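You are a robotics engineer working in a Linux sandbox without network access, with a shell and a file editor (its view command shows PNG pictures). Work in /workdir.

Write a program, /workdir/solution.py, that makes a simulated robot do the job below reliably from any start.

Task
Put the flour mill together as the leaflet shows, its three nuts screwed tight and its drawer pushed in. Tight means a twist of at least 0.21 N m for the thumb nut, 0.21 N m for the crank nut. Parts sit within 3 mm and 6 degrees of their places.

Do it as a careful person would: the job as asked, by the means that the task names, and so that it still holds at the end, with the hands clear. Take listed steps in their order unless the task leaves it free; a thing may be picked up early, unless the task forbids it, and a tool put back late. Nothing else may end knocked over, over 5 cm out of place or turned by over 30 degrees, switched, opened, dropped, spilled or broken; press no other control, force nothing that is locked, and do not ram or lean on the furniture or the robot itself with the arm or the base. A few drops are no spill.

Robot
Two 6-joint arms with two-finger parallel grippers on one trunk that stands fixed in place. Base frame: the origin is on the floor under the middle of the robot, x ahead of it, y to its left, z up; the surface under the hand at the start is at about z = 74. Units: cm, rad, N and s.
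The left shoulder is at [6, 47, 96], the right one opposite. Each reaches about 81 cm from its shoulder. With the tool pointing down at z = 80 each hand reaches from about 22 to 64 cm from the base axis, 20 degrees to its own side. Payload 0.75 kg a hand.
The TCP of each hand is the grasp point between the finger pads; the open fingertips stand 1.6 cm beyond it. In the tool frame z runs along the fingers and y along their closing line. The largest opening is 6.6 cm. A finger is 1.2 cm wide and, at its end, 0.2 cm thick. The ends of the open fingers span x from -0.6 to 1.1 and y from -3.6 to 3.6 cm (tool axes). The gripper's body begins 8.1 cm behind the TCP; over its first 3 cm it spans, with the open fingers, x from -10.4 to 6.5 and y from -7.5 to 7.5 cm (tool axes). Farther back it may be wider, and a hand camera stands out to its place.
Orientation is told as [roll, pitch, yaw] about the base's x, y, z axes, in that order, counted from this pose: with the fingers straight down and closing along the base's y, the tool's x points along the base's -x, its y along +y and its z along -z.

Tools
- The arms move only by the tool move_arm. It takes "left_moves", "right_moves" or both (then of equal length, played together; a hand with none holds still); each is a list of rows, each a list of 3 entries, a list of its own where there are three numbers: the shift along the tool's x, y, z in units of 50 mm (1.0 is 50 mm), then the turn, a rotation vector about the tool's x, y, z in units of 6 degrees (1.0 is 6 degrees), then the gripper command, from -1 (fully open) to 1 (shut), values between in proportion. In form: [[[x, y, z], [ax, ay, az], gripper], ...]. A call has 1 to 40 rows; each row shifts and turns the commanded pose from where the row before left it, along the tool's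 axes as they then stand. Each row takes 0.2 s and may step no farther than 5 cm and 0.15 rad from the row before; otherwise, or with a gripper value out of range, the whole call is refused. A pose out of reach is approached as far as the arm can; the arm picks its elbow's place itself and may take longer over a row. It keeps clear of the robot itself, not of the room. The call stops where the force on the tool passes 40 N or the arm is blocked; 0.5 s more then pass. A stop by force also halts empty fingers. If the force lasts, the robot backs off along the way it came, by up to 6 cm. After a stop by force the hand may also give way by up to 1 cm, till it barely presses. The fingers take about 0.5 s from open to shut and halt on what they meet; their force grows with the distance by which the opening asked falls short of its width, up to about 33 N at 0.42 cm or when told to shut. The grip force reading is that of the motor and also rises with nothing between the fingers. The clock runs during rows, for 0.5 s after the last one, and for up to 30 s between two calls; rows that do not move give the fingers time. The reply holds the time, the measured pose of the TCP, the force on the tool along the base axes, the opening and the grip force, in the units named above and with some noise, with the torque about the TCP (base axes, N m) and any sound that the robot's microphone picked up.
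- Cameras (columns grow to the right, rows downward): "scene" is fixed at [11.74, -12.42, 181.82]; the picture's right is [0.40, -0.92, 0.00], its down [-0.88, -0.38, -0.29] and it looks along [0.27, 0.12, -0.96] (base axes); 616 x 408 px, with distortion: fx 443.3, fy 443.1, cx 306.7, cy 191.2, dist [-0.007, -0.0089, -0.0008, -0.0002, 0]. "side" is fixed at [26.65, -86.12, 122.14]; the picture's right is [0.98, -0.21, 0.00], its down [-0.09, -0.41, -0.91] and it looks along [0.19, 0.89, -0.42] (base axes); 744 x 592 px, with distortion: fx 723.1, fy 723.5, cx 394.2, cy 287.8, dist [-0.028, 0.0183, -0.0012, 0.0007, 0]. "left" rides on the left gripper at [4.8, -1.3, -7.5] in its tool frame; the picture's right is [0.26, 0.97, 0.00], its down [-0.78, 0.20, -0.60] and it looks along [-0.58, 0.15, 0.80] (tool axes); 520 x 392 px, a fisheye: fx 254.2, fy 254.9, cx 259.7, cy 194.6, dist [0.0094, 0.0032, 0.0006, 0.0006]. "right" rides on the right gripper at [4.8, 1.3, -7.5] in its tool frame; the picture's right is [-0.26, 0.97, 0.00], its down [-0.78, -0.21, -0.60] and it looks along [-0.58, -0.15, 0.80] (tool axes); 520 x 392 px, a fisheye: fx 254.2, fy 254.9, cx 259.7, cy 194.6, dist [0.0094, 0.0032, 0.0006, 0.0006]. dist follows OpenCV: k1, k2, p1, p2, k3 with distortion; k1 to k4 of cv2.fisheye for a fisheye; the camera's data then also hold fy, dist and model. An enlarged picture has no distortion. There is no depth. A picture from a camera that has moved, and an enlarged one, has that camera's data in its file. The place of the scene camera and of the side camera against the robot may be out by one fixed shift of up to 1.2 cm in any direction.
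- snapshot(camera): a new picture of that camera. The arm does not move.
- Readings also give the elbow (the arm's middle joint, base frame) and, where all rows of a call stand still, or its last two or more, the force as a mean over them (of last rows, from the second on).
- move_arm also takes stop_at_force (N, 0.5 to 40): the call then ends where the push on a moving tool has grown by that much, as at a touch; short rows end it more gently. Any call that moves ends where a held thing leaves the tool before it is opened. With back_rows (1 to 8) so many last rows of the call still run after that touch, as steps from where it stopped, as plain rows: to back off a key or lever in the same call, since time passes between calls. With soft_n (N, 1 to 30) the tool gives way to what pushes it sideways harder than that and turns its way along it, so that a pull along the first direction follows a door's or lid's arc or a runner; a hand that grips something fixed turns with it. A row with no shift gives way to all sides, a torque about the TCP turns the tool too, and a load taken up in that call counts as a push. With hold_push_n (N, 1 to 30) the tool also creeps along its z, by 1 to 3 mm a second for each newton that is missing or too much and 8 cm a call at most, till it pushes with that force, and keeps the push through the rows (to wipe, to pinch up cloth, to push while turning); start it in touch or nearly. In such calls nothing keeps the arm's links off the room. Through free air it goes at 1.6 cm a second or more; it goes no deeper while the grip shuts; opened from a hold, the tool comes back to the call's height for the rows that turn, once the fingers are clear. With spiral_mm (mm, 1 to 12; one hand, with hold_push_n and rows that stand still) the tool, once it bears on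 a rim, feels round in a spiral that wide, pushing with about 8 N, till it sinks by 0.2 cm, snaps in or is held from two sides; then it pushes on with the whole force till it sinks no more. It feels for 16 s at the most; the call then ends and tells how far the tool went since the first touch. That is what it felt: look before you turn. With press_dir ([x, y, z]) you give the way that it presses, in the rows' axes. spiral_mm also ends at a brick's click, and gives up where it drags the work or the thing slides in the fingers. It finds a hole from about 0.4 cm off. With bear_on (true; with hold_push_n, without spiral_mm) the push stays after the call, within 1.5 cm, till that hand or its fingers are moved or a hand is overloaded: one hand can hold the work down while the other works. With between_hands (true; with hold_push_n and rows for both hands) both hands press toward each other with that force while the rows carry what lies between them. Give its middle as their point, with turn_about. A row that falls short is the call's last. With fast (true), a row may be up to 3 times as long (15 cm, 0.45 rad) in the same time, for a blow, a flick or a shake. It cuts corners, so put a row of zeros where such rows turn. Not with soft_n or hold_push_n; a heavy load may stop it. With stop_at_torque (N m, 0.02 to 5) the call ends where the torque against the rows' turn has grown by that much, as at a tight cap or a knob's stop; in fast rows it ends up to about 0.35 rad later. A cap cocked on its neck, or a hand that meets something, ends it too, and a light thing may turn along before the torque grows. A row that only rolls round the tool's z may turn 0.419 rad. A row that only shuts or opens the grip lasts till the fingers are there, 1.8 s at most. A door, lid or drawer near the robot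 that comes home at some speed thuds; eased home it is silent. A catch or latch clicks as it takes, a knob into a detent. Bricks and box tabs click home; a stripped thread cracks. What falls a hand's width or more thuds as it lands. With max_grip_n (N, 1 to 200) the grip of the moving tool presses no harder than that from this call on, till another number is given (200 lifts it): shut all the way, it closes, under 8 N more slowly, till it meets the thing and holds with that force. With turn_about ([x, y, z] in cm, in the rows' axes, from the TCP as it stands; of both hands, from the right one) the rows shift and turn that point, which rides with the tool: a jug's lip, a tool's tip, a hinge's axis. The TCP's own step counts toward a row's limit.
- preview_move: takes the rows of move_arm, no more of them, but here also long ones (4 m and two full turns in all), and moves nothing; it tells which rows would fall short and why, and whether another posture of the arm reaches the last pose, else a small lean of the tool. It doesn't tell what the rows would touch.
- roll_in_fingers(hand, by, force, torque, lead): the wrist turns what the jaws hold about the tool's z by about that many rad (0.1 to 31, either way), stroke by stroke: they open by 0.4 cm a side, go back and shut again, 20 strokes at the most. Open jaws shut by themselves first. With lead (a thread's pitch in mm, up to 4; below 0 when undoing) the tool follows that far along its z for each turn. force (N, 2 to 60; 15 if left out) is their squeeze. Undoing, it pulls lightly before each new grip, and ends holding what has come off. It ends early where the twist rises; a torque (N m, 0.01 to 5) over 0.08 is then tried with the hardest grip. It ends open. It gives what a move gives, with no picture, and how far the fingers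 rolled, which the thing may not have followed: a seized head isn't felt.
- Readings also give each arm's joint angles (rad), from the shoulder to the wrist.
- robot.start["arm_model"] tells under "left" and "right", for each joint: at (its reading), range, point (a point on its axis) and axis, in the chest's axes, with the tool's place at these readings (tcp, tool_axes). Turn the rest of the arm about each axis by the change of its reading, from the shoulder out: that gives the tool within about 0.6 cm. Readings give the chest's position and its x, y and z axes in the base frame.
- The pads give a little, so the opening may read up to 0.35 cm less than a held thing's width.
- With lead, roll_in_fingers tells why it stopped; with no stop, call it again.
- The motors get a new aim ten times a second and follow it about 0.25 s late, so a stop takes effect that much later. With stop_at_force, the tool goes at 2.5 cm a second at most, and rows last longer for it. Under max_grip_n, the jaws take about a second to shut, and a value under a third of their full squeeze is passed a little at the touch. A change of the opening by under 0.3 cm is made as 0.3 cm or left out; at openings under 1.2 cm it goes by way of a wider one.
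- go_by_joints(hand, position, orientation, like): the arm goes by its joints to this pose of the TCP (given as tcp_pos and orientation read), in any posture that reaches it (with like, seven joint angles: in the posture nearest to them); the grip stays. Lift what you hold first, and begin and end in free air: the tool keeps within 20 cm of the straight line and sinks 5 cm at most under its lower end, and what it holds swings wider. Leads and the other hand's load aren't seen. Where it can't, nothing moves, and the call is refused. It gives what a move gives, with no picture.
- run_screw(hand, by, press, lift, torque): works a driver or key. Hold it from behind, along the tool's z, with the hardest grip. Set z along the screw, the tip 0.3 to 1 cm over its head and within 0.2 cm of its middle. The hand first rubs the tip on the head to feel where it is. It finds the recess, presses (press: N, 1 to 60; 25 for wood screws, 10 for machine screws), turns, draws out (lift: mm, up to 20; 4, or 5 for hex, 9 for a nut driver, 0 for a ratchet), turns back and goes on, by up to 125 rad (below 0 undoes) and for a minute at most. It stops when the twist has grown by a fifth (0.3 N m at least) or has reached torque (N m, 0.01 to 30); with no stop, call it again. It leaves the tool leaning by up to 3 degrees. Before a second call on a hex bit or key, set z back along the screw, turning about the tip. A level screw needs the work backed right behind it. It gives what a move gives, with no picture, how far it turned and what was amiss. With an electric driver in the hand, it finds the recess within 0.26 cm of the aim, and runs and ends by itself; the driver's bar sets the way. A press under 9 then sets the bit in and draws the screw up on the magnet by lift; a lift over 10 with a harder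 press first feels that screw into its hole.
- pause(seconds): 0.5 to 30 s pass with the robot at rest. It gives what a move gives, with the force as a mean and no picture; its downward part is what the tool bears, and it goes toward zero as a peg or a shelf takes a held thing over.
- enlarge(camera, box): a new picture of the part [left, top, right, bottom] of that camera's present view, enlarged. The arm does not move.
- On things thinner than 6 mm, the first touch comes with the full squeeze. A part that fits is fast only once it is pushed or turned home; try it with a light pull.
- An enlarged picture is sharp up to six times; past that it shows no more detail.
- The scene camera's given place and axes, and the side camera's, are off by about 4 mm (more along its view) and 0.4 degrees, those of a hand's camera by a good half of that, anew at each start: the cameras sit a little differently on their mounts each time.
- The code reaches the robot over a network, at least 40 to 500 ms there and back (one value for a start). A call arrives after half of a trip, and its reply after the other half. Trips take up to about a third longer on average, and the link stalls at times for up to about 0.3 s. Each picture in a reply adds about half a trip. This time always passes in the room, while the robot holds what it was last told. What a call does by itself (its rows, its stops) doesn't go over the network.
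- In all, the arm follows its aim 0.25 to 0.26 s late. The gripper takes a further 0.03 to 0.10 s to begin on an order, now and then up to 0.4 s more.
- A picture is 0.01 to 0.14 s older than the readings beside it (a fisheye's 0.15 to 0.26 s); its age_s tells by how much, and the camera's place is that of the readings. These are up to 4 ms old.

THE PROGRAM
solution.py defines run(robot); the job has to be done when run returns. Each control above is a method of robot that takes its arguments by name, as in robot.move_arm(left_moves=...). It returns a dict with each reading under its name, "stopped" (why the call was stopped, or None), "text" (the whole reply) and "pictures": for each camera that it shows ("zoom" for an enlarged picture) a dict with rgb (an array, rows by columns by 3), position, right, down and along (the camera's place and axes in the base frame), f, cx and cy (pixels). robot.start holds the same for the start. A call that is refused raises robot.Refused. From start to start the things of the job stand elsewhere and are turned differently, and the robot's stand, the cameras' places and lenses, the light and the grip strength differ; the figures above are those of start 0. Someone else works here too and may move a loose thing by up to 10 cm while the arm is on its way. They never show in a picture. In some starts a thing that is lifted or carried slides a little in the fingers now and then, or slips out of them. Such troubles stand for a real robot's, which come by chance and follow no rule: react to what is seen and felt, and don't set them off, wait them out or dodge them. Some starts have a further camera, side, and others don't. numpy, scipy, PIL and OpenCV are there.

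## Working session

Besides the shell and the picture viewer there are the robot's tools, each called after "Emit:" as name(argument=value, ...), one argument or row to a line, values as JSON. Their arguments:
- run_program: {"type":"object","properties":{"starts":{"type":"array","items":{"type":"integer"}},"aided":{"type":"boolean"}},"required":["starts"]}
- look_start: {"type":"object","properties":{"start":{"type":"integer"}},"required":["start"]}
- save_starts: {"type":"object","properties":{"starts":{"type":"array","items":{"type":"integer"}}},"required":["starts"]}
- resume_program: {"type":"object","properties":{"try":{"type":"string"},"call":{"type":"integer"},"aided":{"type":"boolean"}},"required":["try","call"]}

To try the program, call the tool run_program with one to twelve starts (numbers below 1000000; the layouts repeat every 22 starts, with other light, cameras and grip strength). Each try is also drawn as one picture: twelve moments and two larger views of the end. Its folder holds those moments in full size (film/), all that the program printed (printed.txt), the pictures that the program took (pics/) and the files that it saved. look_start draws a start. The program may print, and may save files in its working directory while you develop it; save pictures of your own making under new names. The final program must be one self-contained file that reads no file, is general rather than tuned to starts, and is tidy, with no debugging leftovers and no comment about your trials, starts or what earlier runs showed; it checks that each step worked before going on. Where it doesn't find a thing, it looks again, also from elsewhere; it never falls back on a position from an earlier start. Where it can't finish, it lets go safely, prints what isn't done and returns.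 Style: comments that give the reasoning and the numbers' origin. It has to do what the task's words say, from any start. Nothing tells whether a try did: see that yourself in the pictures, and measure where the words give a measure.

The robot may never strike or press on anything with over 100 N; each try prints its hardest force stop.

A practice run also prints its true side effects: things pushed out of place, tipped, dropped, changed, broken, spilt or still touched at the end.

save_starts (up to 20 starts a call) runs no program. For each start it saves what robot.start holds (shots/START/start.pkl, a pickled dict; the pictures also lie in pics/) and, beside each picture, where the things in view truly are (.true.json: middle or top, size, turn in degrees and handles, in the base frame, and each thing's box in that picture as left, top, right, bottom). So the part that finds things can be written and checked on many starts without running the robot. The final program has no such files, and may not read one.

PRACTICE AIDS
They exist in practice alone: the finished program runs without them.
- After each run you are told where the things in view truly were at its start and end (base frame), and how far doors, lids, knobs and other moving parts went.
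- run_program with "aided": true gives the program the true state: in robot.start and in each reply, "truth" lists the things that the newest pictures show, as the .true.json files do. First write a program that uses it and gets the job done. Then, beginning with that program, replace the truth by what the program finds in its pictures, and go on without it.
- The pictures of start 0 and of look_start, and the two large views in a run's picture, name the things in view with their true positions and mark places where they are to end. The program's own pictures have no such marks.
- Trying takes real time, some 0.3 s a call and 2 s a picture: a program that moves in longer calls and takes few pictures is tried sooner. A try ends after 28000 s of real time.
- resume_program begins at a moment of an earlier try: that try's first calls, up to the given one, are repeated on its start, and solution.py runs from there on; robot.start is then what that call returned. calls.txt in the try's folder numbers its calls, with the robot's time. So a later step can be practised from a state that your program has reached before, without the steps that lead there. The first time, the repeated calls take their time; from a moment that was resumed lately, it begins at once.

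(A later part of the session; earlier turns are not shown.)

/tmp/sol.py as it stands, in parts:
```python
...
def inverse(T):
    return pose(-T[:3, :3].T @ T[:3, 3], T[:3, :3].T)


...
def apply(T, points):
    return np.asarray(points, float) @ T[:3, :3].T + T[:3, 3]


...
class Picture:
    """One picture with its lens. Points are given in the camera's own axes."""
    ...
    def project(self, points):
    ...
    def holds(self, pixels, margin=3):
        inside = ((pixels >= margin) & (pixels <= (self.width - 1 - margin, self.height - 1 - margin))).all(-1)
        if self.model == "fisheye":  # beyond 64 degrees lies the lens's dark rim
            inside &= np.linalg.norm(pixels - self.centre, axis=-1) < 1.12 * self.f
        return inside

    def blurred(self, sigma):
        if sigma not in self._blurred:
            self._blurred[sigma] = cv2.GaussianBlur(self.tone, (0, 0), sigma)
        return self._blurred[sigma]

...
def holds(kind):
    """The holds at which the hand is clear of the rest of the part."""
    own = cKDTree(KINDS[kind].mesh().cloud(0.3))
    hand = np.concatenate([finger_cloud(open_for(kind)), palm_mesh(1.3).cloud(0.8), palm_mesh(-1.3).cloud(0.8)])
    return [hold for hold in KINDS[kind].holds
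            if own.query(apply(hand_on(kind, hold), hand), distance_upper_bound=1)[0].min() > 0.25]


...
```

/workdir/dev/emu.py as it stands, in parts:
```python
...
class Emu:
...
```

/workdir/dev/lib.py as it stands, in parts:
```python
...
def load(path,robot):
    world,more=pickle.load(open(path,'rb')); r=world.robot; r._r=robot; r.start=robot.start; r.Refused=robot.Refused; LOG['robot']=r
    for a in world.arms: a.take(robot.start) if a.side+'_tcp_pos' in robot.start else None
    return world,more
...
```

View /workdir/pics/m.png

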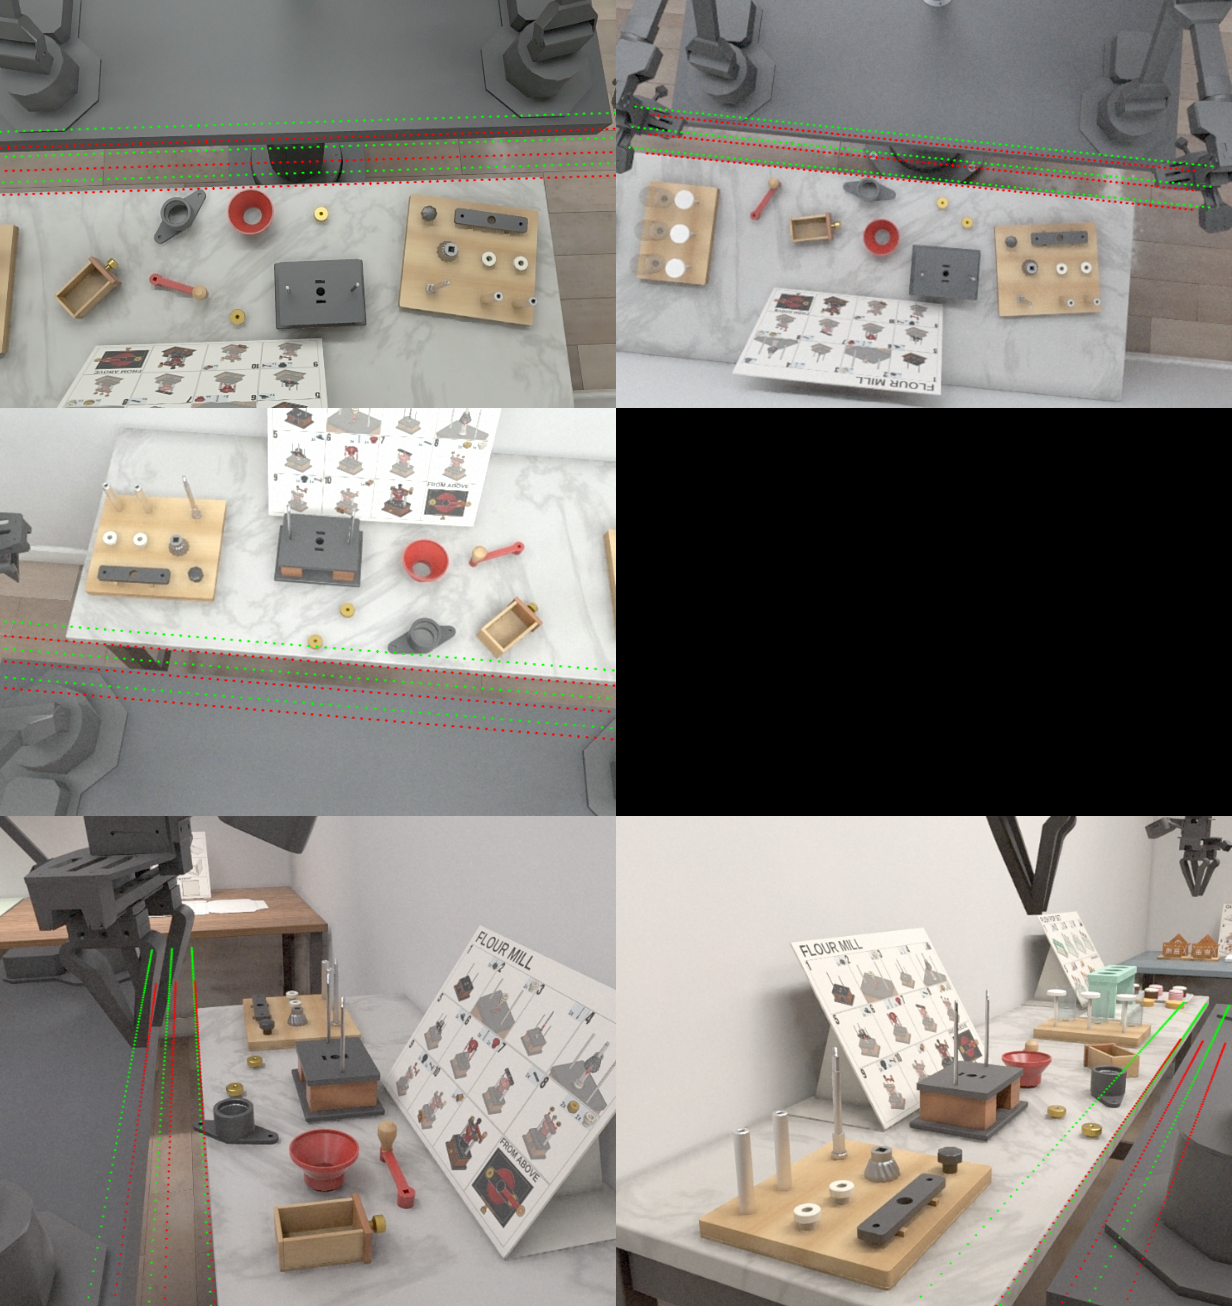

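```bash
cd /workdir; export OMP_NUM_THREADS=1; cat > /tmp/t6.py <<'EOF'
import sys; sys.path.insert(0,'/workdir/dev')
from emu import *
pics=[Picture(v) for s in range(11) for k,v in Emu(s).shots.items() if k in('scene','side')]
for f in glob.glob('/workdir/runs/049_start47/pics/*_left.png')[-9:]:
    d=json.load(open(f[:-4]+'.json')); d['rgb']=cv2.imread(f)[...,::-1]; pics.append(Picture(d))
xs,zs=np.arange(14,22,0.25),np.arange(76,88,0.25); S=np.zeros((len(xs),len(zs)))
for p in pics:
    g=p.blurred(1.0); G=np.hypot(cv2.Sobel(g,cv2.CV_32F,1,0),cv2.Sobel(g,cv2.CV_32F,0,1)).mean(2); G=np.minimum(G/np.quantile(G,0.9),1)
    for i,x in enumerate(xs):
        for j,z in enumerate(zs):
            seen=apply(inverse(p.told),np.array([(x,y,z) for y in np.arange(-30,30,2.)])); px=p.project(seen); px=px[p.holds(px)&(seen[:,2]>1)].round().astype(int)
            if len(px)>8: S[i,j]+=G[px[:,1],px[:,0]].mean()
for k in np.argsort(-S.ravel())[:12]: print(xs[k//len(zs)],zs[k%len(zs)],S.ravel()[k].round(1))
f=sorted(glob.glob('/workdir/runs/049_start47/pics/*_left.json'))[-1]; print(json.load(open(f))['position'])
EOF
python3 /tmp/t6.py; sed -n 260,275p runs/049_start51/calls.txt
```

```text
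17.75 84.5 13.3
17.75 84.25 13.1
17.75 84.75 12.7
18.75 82.25 12.5
18.75 82.5 12.5
18.75 82.75 12.5
18.0 85.75 12.5
17.5 84.75 12.5
18.0 85.5 12.4
17.75 86.0 12.3
19.25 83.25 12.2
17.5 84.5 12.2
[13.63, -5.78, 85.25]
260 492.0 s move_arm
261 493.1 s pause
262 493.3 s snapshot
263 494.1 s enlarge
264 495.5 s move_arm
265 496.7 s pause
266 496.8 s enlarge
267 497.8 s move_arm
268 498.7 s move_arm
269 499.5 s move_arm
270 500.4 s move_arm
271 501.2 s move_arm
272 502.7 s move_arm
273 504.1 s move_arm
274 506.5 s move_arm
275 508.0 s move_arm
```

```bash
cd /workdir; grep -v '   fit\|guess\|sink' runs/049_start51/printed.txt | sed -n '20,62p' | cut -c1-130
```

```text
!! no hand can get at the hopper call 107 clock 257.2
base: no hand can get at the hopper; trying again
    redness 0.44 0.12736133 0.058727287
base move 68.6 35.7 5.6 [42.65  6.14] 151 [] left
   drag 4 0.38 0.57 [14.7, -1.0, 0.0]
   drag 5 0.74 0.57 [12.1, 4.8, -1.1]
   drag 7 0.52 0.57 [6.7, 11.0, -0.3]
base: a pose is out of the left arm's reach; trying again
    redness 0.52 0.0 0.40967366
      truth: flour mill base [43.1, 8.6, 83.5] yaw -59.0 tilt 0
##### lower bushing clock 338.7 cpu 130
== saved 150 lower_bushing clock 338.7
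  take bushing left (0, 35) -1.02 150 90
  gate 1.05
      over [0.04 0.09 1.57] [ 0.23 -0.27  0.25]
      over [0.01 0.08 1.13] [ 0.56 -0.3   0.24]
   seat [ 0.02 -0.04  0.05] [-0.13  0.48  0.37]
   check lower bushing 0.01 0.05 0.05 0.2 91
      truth: bushing [43.2, 8.5, 80.7] yaw -118.0 tilt 0
##### spindle clock 390.6 cpu 140
== saved 183 spindle clock 390.6
  take spindle left (60, 42) -0.59 90 0
  gate 1.8
      over [-0.03 -0.03  1.99] [-0.22  0.14 -0.48]
   seat [ 0.05 -0.02  0.07] [-0.24  0.07  0.27]
   check spindle 0.06 -0.04 0.08 0.6 19
      truth: spindle [43.2, 8.5, 87.6] yaw -128.0 tilt 0
##### cone burr clock 431.0 cpu 147
== saved 214 cone_burr clock 431.0
  take burr left (75, 35) -1.19 90 0
  gate 13.15
      over [ 0.02 -0.03 13.69] [-0.08 -0.06 -0.04]
      over [-0.02 -0.01 13.3 ] [ 0.01  0.01 -0.28]
  gate 2.45
      over [ 0.01 -0.08  2.64] [ 0.38  0.36 -0.08]
   seat [-0.02 -0.01  0.03] [-0.06  0.02 -0.13]
   check cone burr -0.01 -0.07 0.12 0.6 19
      truth: cone burr [43.2, 8.7, 83.8] yaw -131.0 tilt 0
##### burr housing clock 485.1 cpu 154
== saved 258 burr_housing clock 485.1
  take housing left (90, 42) -2.11 180 0
!! the fingers missed the housing call 273 clock 504.1
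burr housing: the fingers missed the housing; trying again
```

```bash
cd /workdir; ls; wc -l src/*.py dev/*.py; ls runs | tail -12
```

```text
data
dev
logs
pics
runs
shots
solution.py
src
src_old
start0
   135 src/10_math.py
   117 src/20_mesh.py
   193 src/30_vision.py
   154 src/40_shapes.py
    89 src/45_belief.py
   292 src/50_arm.py
   228 src/60_world.py
   119 src/70_paths.py
   108 src/75_parts.py
   229 src/80_hands.py
   284 src/81_find.py
    89 src/82_plan.py
   115 src/85_nuts.py
   149 src/87_crank.py
   107 src/88_base.py
   242 src/90_job.py
     7 dev/an1.py
     9 dev/an2.py
     9 dev/an3.py
    14 dev/an4.py
    11 dev/an5.py
    10 dev/an6.py
    14 dev/build.py
    89 dev/cad.py
    54 dev/dry.py
     3 dev/ed.py
    23 dev/emu.py
    75 dev/finger.py
    56 dev/fitcad.py
    51 dev/hid.py
    29 dev/hid2.py
    85 dev/kin0.py
    16 dev/layouts.py
   125 dev/lib.py
    13 dev/meas.py
    11 dev/mont.py
     9 dev/off.py
    12 dev/ov1.py
    12 dev/ovm.py
    51 dev/refit.py
    74 dev/rig.py
     9 dev/showfit.py
     3 dev/sol_whole.py
    60 dev/test_insert1.py
    19 dev/testfind.py
     8 dev/wm.py
  3611 total
048_start6
048_start7
048_start8
048_start9
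049_start44
049_start45
049_start47
049_start50
049_start51
049_start52
049_start53
049_start57
```

```bash
cd /workdir; cat src/70_paths.py src/75_parts.py
```

```text
# ---------------------------------------------------------------------------
# Keeping clear
# ---------------------------------------------------------------------------

def link_spine(arm, q):
    """Points along forearm and wrist; the links lie within LINK_RADIUS of them."""
    T, points, _ = chain(q)
    return arm.shoulder + np.concatenate([np.linspace(points[2], points[3], 9), [apply(T, (0, 0, -17))]])


LINK_RADIUS = 4.2
BALL = unit([v for v in itertools.product((-1, 0, 1), repeat=3) if any(v)])


def body_cloud(arm, q, gap):
    T = arm.pose_at(q)
    return np.concatenate([apply(T, arm.palm_cloud), apply(T, finger_cloud(round(gap, 1))),
                           (link_spine(arm, q)[:, None] + LINK_RADIUS * BALL).reshape(-1, 3)])


class Space:
    """What one arm must keep clear of, as things stand now."""

    def __init__(self, world, arm, without=(), also=()):
        self.arm = arm
        clouds = [apply(t.pose, t.cloud) for t in world.things if t.known and t.parent is not arm and t not in without]
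        other = world.other(arm)
        if other not in without:
            clouds.append(body_cloud(other, other.q, other.gap))
        self.tree = cKDTree(np.concatenate([*clouds, *also, world.fence, [(0, 0, 0)]]))

    def room(self, points, most=4.0):
        return min(most, float(self.tree.query(points, distance_upper_bound=most)[0].min()))

    def hand_room(self, T, q, gap, load=None, most=4.0, low=0.0):
        """The least distance from the arm, and from its load (points in the tool's axes), to anything.

        Fingertips that are meant to go near what a part stands on are counted as `low` higher.
        """
        body = apply(T, self.arm.palm_cloud)
        fingers = finger_cloud(round(gap, 1))
        rest = apply(T, fingers) + np.outer(np.clip(1 + fingers[:, 2] / 1.5, 0, 1), low * UP)
        if load is not None:
            rest = np.concatenate([rest, apply(T, load)])
        return min(self.room(np.concatenate([body, rest]), most), body[:, 2].min() - TABLE,
                   self.room(link_spine(self.arm, q), most + LINK_RADIUS) - LINK_RADIUS,
                   2 * (rest[:, 2].min() - TABLE) + 0.5)


def joint_line(a, b):
    """Angles from a to b, in rows that move the tool by 3 cm and 0.13 rad at most."""
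    J = joint_slopes((a + b) / 2) @ (b - a)
    n = int(max(norm(J[:3]) / 3.0, norm(J[3:]) / 0.13, np.abs(b - a).max() / 0.13)) + 1
    return list(np.linspace(a, b, n + 1)[1:])


def ways_out(arm, space, T, gap, load):
    """Straight ways up, or back along the fingers and up, that lose no room: (length, list of angles)."""
    first = arm.angles_for(T, 0.15)
    if first is None:
        first = arm.q
    least = space.hand_room(T, first, gap, load)
    ways = [(0.0, [first], least)]
    inward = unit((arm.shoulder - T[:3, 3]) * (1, 1, 0))
    for direction, after in ((UP, UP), (UP, unit(UP + inward)), (-T[:3, 2], UP), (-T[:3, 2], unit(UP + inward))):
        path, here = [first], T
        for k in range(1, 15):
            here = shifted(here, 2.0 * (direction if k <= 3 else after))
            q = arm.angles_for(here, 0.05)
            room = space.hand_room(here, q, gap, load) if q is not None else -1
            if room < min(least - 0.25, 1.5) or room < 0.15:
                break
            path = path + [q]
            if k % 2 == 0 or k == 1:
                ways.append((2.0 * k, path, room))
    return ways


def route(world, arm, goal):
    """Angles that lead the arm and its load to the goal with room to spare."""
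    space = Space(world, arm)
    load = apply(arm.held.local, arm.held.cloud) if arm.held else None
    arm.need(goal)
    outs, ins = (ways_out(arm, space, T, arm.gap, load) for T in (arm.pose, goal))
    pairs = sorted(itertools.product(outs, ins), key=lambda pair: pair[0][0] + pair[1][0])

    def clear(path, least):
        order = sorted(range(len(path)), key=lambda k: abs(k - len(path) / 2) % 4)
        return all(space.hand_room(arm.pose_at(path[k]), path[k], arm.gap, load, least + 0.1) >= least for k in order)

    for least, over in ((2.0, False), (2.0, True), (1.0, False), (1.0, True), (0.4, False)):
        for (_, out, room_a), (_, into, room_b) in pairs:
            if min(room_a, room_b) < least:
                continue
            middle = joint_line(out[-1], into[-1])
            if over:  # by way of a posture that is drawn in and up
                via = (out[-1] + into[-1]) / 2 + (0, -0.5, 0.15, 0, 0, 0)
                middle = joint_line(out[-1], via) + joint_line(via, into[-1])
            if clear(middle, least):
                return out[1:] + middle + into[-2::-1]
    raise Trouble(f"no clear way for the {arm.side} arm")


def travel(world, arm, goal):
    """Go to a pose in free air; the last stretch is slowed, so that the arm ends as in a short move."""
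    path = route(world, arm, goal)
    before = path[-2] if len(path) > 1 else arm.q
    arm.follow(path[:-1] + [before + share * (path[-1] - before) for share in (0.55, 0.85, 1)])


def rest_pose(arm):
    """Drawn in at the arm's own side: clear of the other arm, and of the scene camera's view of the table."""
    return pose((23, 50 * arm.sign, 108), tool_axes(0.2 * arm.sign, 0))


def park(world, *arms):
    for arm in sorted(arms, key=lambda arm: -arm.pose[2, 3]):
        if norm(arm.pose[:3, 3] - rest_pose(arm)[:3, 3]) > 4:
            travel(world, arm, rest_pose(arm))
# ---------------------------------------------------------------------------
# The parts, and how they are held
# ---------------------------------------------------------------------------

def pinches(spot, tilts, headings=range(0, 360, 15)):
    """Holds across a part, the fingers' lowest corner level with `spot`: {name: (tool's pose, toll)}.

    A tilted hand reaches farther, and its camera sees the part's foot; the best tilt comes first.
    The more it is tilted, the farther ahead the corner goes, or a round part would be squeezed out.
    """
    holds = {}
    for heading, tilt in itertools.product(headings, tilts):
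        R = tool_axes(heading * DEG, tilt * DEG)
        corner = apply(flat(*spot, heading * DEG), (tilt / 70 - 0.49, 0, 0))
        holds[heading, tilt] = pose(corner - R @ CORNER, R), 0.15 * tilts.index(tilt)
    return holds


def wall_pinches():
    """The hopper is too wide for the hand: one finger goes inside its funnel, along the wall's slope."""
    holds = {}
    for roll, swing in itertools.product((90, -90), (0, 20, -20)):
        R = tool_axes(0, 35.5 * DEG, roll * DEG) @ rot((0, swing * DEG, 0))
        holds[roll, swing] = pose((-3.28, 0, 3.4) - R @ (PAD_X, 0, TIP), R), abs(swing) / 50
    return holds


# fold: in how many turns a part looks the same; width: between the fingers.
Kind = collections.namedtuple("Kind", "mesh fold width holds")
ROUND = 24
KINDS = {
    "base": Kind(base_mesh, 1, 0, {}),
    "board": Kind(board_mesh, 2, 0, {}),
    "leaflet": Kind(leaflet_mesh, 1, 0, {}),
    "bushing": Kind(bushing_mesh, ROUND, 2.6, pinches((0, 0, 1.17), (35, 42, 25, 15), (0,))),
    "spindle": Kind(spindle_mesh, 4, 1.0, pinches((0, 0, 7.8), (42, 35, 50, 25))),
    "burr": Kind(burr_mesh, 4, 2.4, pinches((0, 0, 2.3), (35, 42, 48))),
    "housing": Kind(housing_mesh, 2, 5.8, pinches((0, 0, 2.6), (42, 35, 48))),
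    "hopper": Kind(hopper_mesh, ROUND, 0.5, wall_pinches()),
    "spacer": Kind(spacer_mesh, ROUND, 1.6, pinches((0, 0, 6.1), (42, 35, 50, 25), (0,))),
    "bridge": Kind(bridge_mesh, 2, 3.0, pinches((0, 0, 0.1), (35, 25, 42, 15), (0,))),
    "crank": Kind(crank_mesh, 1, 1.3, pinches((2.3, 0, 1.0), (30, 36, 22, 42, 12), (0,))),
    "thumb nut": Kind(thumb_nut_mesh, ROUND, 2.7, pinches((0.05, 0, 0.42), (35, 42, 25, 15), (0,))),
    "crank nut": Kind(crank_nut_mesh, 8, 2.9, pinches((0.05, 0.02, 1.3), (35, 42, 25, 15), (22.5,))),
    "drawer": Kind(drawer_mesh, 1, 5.8, pinches((0, -0.6, 2.9), (35, 25, 42, 12), (90, 270))),
}
HOVER = 6.0      # from this far back along the fingers the hand's camera has a part in the middle of its view


def hand_on(kind, hold):
    """The tool's pose in the axes of a part that it holds."""
    return KINDS[kind].holds[hold][0]


def open_for(kind):
    return min(KINDS[kind].width + 1.5, WIDEST)


def backed(T, by):
    return T @ pose((0, 0, -by))


def ease(arm, space, poses, gap):
    """How well the hand fares in these poses: 0 at best, None where it cannot be."""
    path = []
    for T in poses:
        path.append(arm.angles_for(T))
        if path[-1] is None:
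            return None
    room = 2.0
    for T, q in zip(poses, path):
        room = min(room, space.hand_room(T, q, gap, most=2.0, low=1.0))
        if room < 0.45:
            return None
    q = np.array(path)
    strain = (max(0.0, 0.7 - q[:, 2].min()) * 3 + max(0.0, 0.7 - q[:, 4].min()) * 3
              + 0.2 * np.abs(q[:, 3]).max() ** 2 + 0.05 * np.abs(q[:, 5]).max() ** 2)
    return -strain - (2.0 - room) ** 2 / 2


@functools.lru_cache(None)
def holds(kind):
    """The holds at which the hand is clear of the rest of the part."""
    own = cKDTree(KINDS[kind].mesh().cloud(0.3))
    hand = np.concatenate([finger_cloud(open_for(kind)), palm_mesh(1.3).cloud(0.8), palm_mesh(-1.3).cloud(0.8)])
    return [hold for hold in KINDS[kind].holds
            if own.query(apply(hand_on(kind, hold), hand), distance_upper_bound=1)[0].min() > 0.25]


def turns(fold):
    return [k * 2 * math.pi / fold for k in range(fold)]


def options(world, arm, thing, T, clear, fold=None):
    """For each hold, the best ease of it where the thing has the pose T, and the thing's turn for that.

    The hand has to come and go along its fingers, and to carry the thing along the shift `clear`.
    """
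    space, found, tried = Space(world, arm, without=(thing, world.other(arm))), {}, {}
    for hold, turn in itertools.product(holds(thing.kind), turns(fold or KINDS[thing.kind].fold)):
        hand = spun(T, turn) @ hand_on(thing.kind, hold)
        key = tuple(np.round(hand[:3].ravel(), 3))
        if key not in tried:
            poses = [hand, backed(hand, HOVER / 2), backed(hand, HOVER), shifted(hand, clear / 2), shifted(hand, clear)]
            tried[key] = ease(arm, space, poses, open_for(thing.kind))
        if tried[key] is not None:
            found[hold] = max(found.get(hold, (-np.inf,)), (tried[key] - KINDS[thing.kind].holds[hold][1], turn))
    return found
```

```bash
cd /workdir; cat src/80_hands.py src/82_plan.py
```

```text
# ---------------------------------------------------------------------------
# Taking a part, and putting it in its place
# ---------------------------------------------------------------------------

# By how much a part may have moved unseen, a little or much: in the fingers, or over the table.
SLID = (sigmas(0.12, 2), sigmas(0.5, 8))
PUSHED = (sigmas((0.3, 0.3, 0.01), (0.05, 0.05, 4)), sigmas((1.5, 1.5, 0.01), (0.05, 0.05, 15)))
PAD = (PAD_X, 0, TIP)
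LIFT = 3.0 * UP      # frees a part from its peg or hole on the board


def slips(arm):
    """The ways in which a held part may have slid: most readily it pivots about the line between the pads."""
    A = adjoint(inverse(arm.held.local) @ pose(PAD))
    return (SLID[0], A @ np.diag(sigmas((0.1, 0.03, 0.1), (1.5, 8, 1.5)) ** 2) @ A.T, SLID[1])


def survey(world, arm, within=34):
    """The hand camera's whole view. The things in it tell where the hand truly is."""
    picture = world.shoot(arm.side)
    near = [t for t in world.things if t.known and t.parent is None and norm(t.pose[:3, 3] - arm.pose[:3, 3]) < within]
    return picture, {t: world.see(picture, t, PUSHED[:1]) for t in sorted(near, key=lambda t: -t.mesh.radius)}


def inspect(world, arm, thing, border=0.8):
    """Have a close look at a thing that is not in the hand; if it is on the mill, at the mill first."""
    picture = world.close_up(arm.side, thing, border=border)
    if thing.parent is None:
        return world.see(picture, thing, PUSHED)
    world.see(picture, world.base, PUSHED[:1])
    return world.see(picture, thing, SLID)


def confirm(world, arm, thing, border=0.8):
    if not inspect(world, arm, thing, border):
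        thing.known = False
        raise Trouble(f"the {thing.kind} is not where it was")


def close_in(arm, goal, within=0.1):
    for _ in range(4):
        way = arm.miss(goal, PAD)[:3]
        if norm(way) < within:
            break
        arm.inch(way, PAD)


def reach_for(world, arm, thing, hand, opening):
    """Bring the open fingers around a thing; `hand` is the tool's pose in its axes."""
    arm.grip(opening)
    travel(world, arm, backed(thing.pose @ hand, HOVER))
    survey(world, arm)
    confirm(world, arm, thing, 1.5)
    arm.follow(arm.line(backed(thing.pose @ hand, 2.0)))
    confirm(world, arm, thing)
    arm.follow(arm.line(backed(thing.pose @ hand, 0.6), 0.5))
    close_in(arm, thing.pose @ hand)


def has_width(arm, width):
    """The pads give, so the opening may read up to 0.35 cm less than the width."""
    return -0.38 < arm.gap - width < 0.3


def shut_on(arm, thing, width):
    opening = arm.opening
    arm.grip(0)
    if not has_width(arm, width):
        arm.grip(opening)
        raise Trouble(f"the fingers missed the {thing.kind}")


def pick(world, arm, thing, hold, lift=LIFT):
    reach_for(world, arm, thing, hand_on(thing.kind, hold), open_for(thing.kind))
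    shut_on(arm, thing, KINDS[thing.kind].width)
    thing.hang_on(arm)
    thing.loosen(SLID[0])
    arm.held = thing
    arm.follow(arm.line(shifted(arm.pose, lift), 0.6), free=False)
    if not world.look(arm.side, thing, slips(arm)):
        raise Trouble(f"the {thing.kind} is not seen in the hand")


def withdraw(arm, opening):
    arm.grip(opening)
    arm.follow(arm.line(backed(arm.pose, 3.0), 0.6), free=False)


def let_go(world, arm, parent):
    """Open the fingers and draw them back; True if the part is then seen."""
    thing, arm.held = arm.held, None
    thing.hang_on(parent)
    thing.loosen(SLID[0])
    withdraw(arm, open_for(thing.kind))
    return inspect(world, arm, thing)


class Way:
    """The straight way on which a held part comes to its seat, a pose in the base's axes.

    Heights are counted from the seat along the z of `axes`, which is up for all but the drawer.
    """

    def __init__(self, world, arm, seat, axes=np.eye(4)):
        self.world, self.arm, self.held, self.seat, self.axes = world, arm, arm.held, seat, axes
        self.aside = np.zeros(3)

    @property
    def frame(self):
        return self.world.base.pose @ self.seat @ self.axes

    def part_at(self, height, aside=0.0):
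        x, y, turn = self.aside + aside
        return self.frame @ flat(x, y, height, turn) @ inverse(self.axes)

    def hand_at(self, height, aside=0.0):
        return self.part_at(height, aside) @ inverse(self.held.local)

    @property
    def offset(self):
        return untwist(inverse(self.part_at(0) @ self.axes) @ self.held.pose @ self.axes)

    @property
    def height(self):
        return self.offset[2]

    def is_open(self, *heights):
        """Whether the hand, as it holds the part now, can be at these heights."""
        space = Space(self.world, self.arm)
        poses = [self.hand_at(height) for height in heights]
        path = [self.arm.angles_for(T, 0.05) for T in poses]
        return all(q is not None and space.hand_room(T, q, self.arm.gap, low=1.0) > 0.3 for T, q in zip(poses, path))

    def along(self, path, free=False, push=0.0):
        self.arm.follow(path, free, -push * self.frame[:3, 2], self.held.local[:3, 3])

    def go(self, height, free=False, push=0.0):
        self.along(self.arm.line(self.hand_at(height), 0.6), free, push)

    def inch(self, height, free=False):
        if norm(self.offset[3:]) > 1.0 * DEG:  # shifts alone let the hand's tilt drift
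            return self.go(height, free)
        self.arm.inch(self.part_at(height)[:3, 3] - self.held.pose[:3, 3], self.held.local[:3, 3], free)

    def sink(self, low, step, most):
        """Lower the part to this height, pushing with up to `most` N; False where it is held up."""
        push = 0.0
        while self.height > low + 0.1:
            before = self.height
            goal = max(before - step, low - 0.15)
            if push or before - goal > 0.5:
                self.go(goal, push=push)
            else:
                self.inch(goal)
            note('      sink %.2f -> %.2f push %.0f' % (before, goal, push), self.offset[:3], self.offset[3:] / DEG, self.arm.reply[self.arm.side + "_ft_force"])
            if before - self.height < 0.3 * (before - goal):
                if push >= most:
                    return False
                push += 1.5
        return True

    def wiggle(self, reach, turn):
        """Rub the part about on what holds it up; True if it has sunk."""
        before, t = self.height, np.linspace(0, 2 * math.pi, 25)[1:]
        asides = np.c_[reach * np.sin(3 * t), reach * np.sin(4 * t), turn * np.sin(2 * t)]
        self.along([self.arm.need(self.hand_at(before - 0.1, aside)) for aside in asides], push=2.0)
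        note('      wiggle', self.offset[:3], self.offset[3:] / DEG)
        return self.height < before - 0.2

    def sight(self, gate):
        """Look at the held part and at the mill, near where they meet."""
        world, held = self.world, self.held
        spots = np.concatenate([apply(held.pose, held.cloud[::5]),
                                apply(self.part_at(gate), block((-1, 1), (-1, 1), (-1, 0)))])
        picture = world.shoot(self.arm.side, spots, 0.6)
        held.loosen(sigmas(0.02, 0.3))
        if not world.see(picture, held, slips(self.arm)):
            raise Trouble(f"the {held.kind} is not seen in the hand")
        world.see(picture, world.base, PUSHED[:1])
        for thing in world.all("spindle"):
            if thing.parent is world.base:
                world.see(picture, thing)

    def approach(self, gate):
        """Come from anywhere to 1 cm before the first narrow place."""
        world, arm = self.world, self.arm
        travel(world, arm, self.hand_at(gate + 2.5))
        if not survey(world, arm)[1].get(world.base):
            confirm(world, arm, world.base)
        self.sight(gate)
        self.go(gate + 1.0, free=True)


# Where a part is held up again and again, the aim is moved about by a little (cm, cm, rad).
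DITHER = [(0, 0, 0), (0.07, 0, 0.05), (-0.07, 0, -0.05), (0, 0.07, 0), (0, -0.07, 0.09), (0.14, 0, -0.09),
          (-0.14, 0, 0), (0, 0.14, 0.05), (0, -0.14, -0.05)]


def edge_down(way, gate, free):
    """Look from just above a narrow place, and close in on it."""
    way.sight(gate)
    for _ in range(2):
        if way.height > gate + 0.4:
            way.inch(max(way.height - 0.35, gate + 0.2), free)
            note('      over', way.offset[:3], way.offset[3:] / DEG)


def work_down(way, low, step, most):
    """Lower the part to this height. Where it is held up: wiggle it, or lift it, look and try again."""
    for aside in DITHER:
        if way.sink(low, step, most) or way.wiggle(0.15, 0.07) and way.sink(low, step, most):
            way.aside = np.zeros(3)
            return
        stop, way.aside = way.height, np.array(aside)
        note('   blocked at', stop)
        way.go(stop + 1.2)
        way.go(stop + 0.8)
        edge_down(way, stop, False)
    raise Trouble(f"the {way.held.kind} does not go on")


def pass_gates(way, gates):
    """Bring the part through its gates, the heights at which its foot meets a narrow place."""
    for gate in gates:
        if way.height > gate - 0.3:
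            note('  gate', gate)
            work_down(way, gate + 0.9, 1.5, 6.0)
            edge_down(way, gate, gate == gates[0] and way.height > gate + 0.5)
            work_down(way, gate - 0.3, 0.3, 1.5)
# ---------------------------------------------------------------------------
# Which arm, and which hold
# ---------------------------------------------------------------------------

Plan = collections.namedtuple("Plan", "ease arm hold here there")   # here, there: the part's turns


def best_plan(here, there):
    """From each arm's options at two places, the best way from the one to the other, or None."""
    plans = [Plan(here[arm][hold][0] + there[arm][hold][0], arm, hold, here[arm][hold][1], there[arm][hold][1])
             for arm in here for hold in here[arm] if hold in there[arm]]
    return max(plans, key=lambda plan: plan.ease, default=None)


def both(world, thing, T, clear=LIFT, fold=None):
    return {arm: options(world, arm, thing, T, clear, fold) for arm in world.arms}


def take(world, thing, plan, lift=LIFT):
    park(world, world.other(plan.arm))
    thing.relabel(plan.here)
    note('  take', thing.kind, plan.arm.side, plan.hold, round(plan.ease, 2), round(plan.here / DEG), round(plan.there / DEG))
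    pick(world, plan.arm, thing, plan.hold, lift)


def free_places(world, thing, keep_off=()):
    """Upright poses on the bare table with room for the fingers, the nearest to both arms first."""
    others = [apply(t.pose, t.cloud) for t in world.things if t.known and t is not thing] + list(keep_off)
    taken = cKDTree(np.concatenate(others)[:, :2])
    fold = KINDS[thing.kind].fold
    yaws = [0.0] if fold == ROUND else np.arange(0, 360 / fold, 30) * DEG
    places = []
    for x, y in sorted(itertools.product(np.arange(28, 56, 3.0), np.arange(-42, 43, 3.0)),
                       key=lambda spot: math.hypot(spot[0] - 34, 0.6 * spot[1])):
        for yaw in yaws:
            T = flat(x, y, TABLE, yaw) @ pose(-thing.mesh.middle * (1, 1, 0))
            points = apply(T, thing.cloud[::4])[:, :2]
            if world.on_table(points) and taken.query(points, distance_upper_bound=3)[0].min() > 2.5:
                places.append(T)
    return places


def put_down(world, arm, place):
    """Set the held part on the table, feeling for it."""
    thing, way = arm.held, Way(world, arm, inverse(world.base.pose) @ place)
    travel(world, arm, way.hand_at(2.0))
    survey(world, arm)
    world.look(arm.side, thing, slips(arm))
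    way.go(0.7, free=True)
    way.sink(-0.6, 0.3, 0.0)
    let_go(world, arm, None)
    thing.reset(None, flat(*thing.pose[:2, 3], TABLE, yaw_of(thing.pose)), PUSHED[0])
    confirm(world, arm, thing)


def set_aside(world, thing, there=None, keep_off=()):
    """Move a part to a free place from which it can go on with one of the options `there`."""
    here, found = both(world, thing, thing.pose), []
    places = free_places(world, thing, keep_off)
    for place in places[::max(1, len(places) * len(holds(thing.kind)) * KINDS[thing.kind].fold // 6000)]:
        midway = both(world, thing, place)
        first, second = best_plan(here, midway), best_plan(midway, there or midway)
        if first and second:
            found.append((first.ease + second.ease, first, place))
            if len(found) == 12:
                break
    if not found:
        raise Trouble(f"no hand can get at the {thing.kind}")
    _, plan, place = max(found, key=lambda choice: choice[0])
    note('  aside', thing.kind, place[:2, 3], round(yaw_of(place) / DEG))
    take(world, thing, plan)
    put_down(world, plan.arm, spun(place, plan.there))


def fetch(world, thing, goal, clear, fold=None):
    """Pick the part up in a hold that also suits its goal. Returns the arm, and the part's turn there.

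    A part that lies the wrong way, or by the wrong arm, is first set down elsewhere.
    """
    there = both(world, thing, goal, clear, fold)
    if not any(there.values()):
        raise Trouble(f"no hand can reach the {thing.kind}'s place")
    for _ in range(3):
        plan = best_plan(both(world, thing, thing.pose), there)
        if plan:
            take(world, thing, plan)
            return plan.arm, plan.there
        set_aside(world, thing, there)
    raise Trouble(f"no hand can take the {thing.kind} to its place")
```

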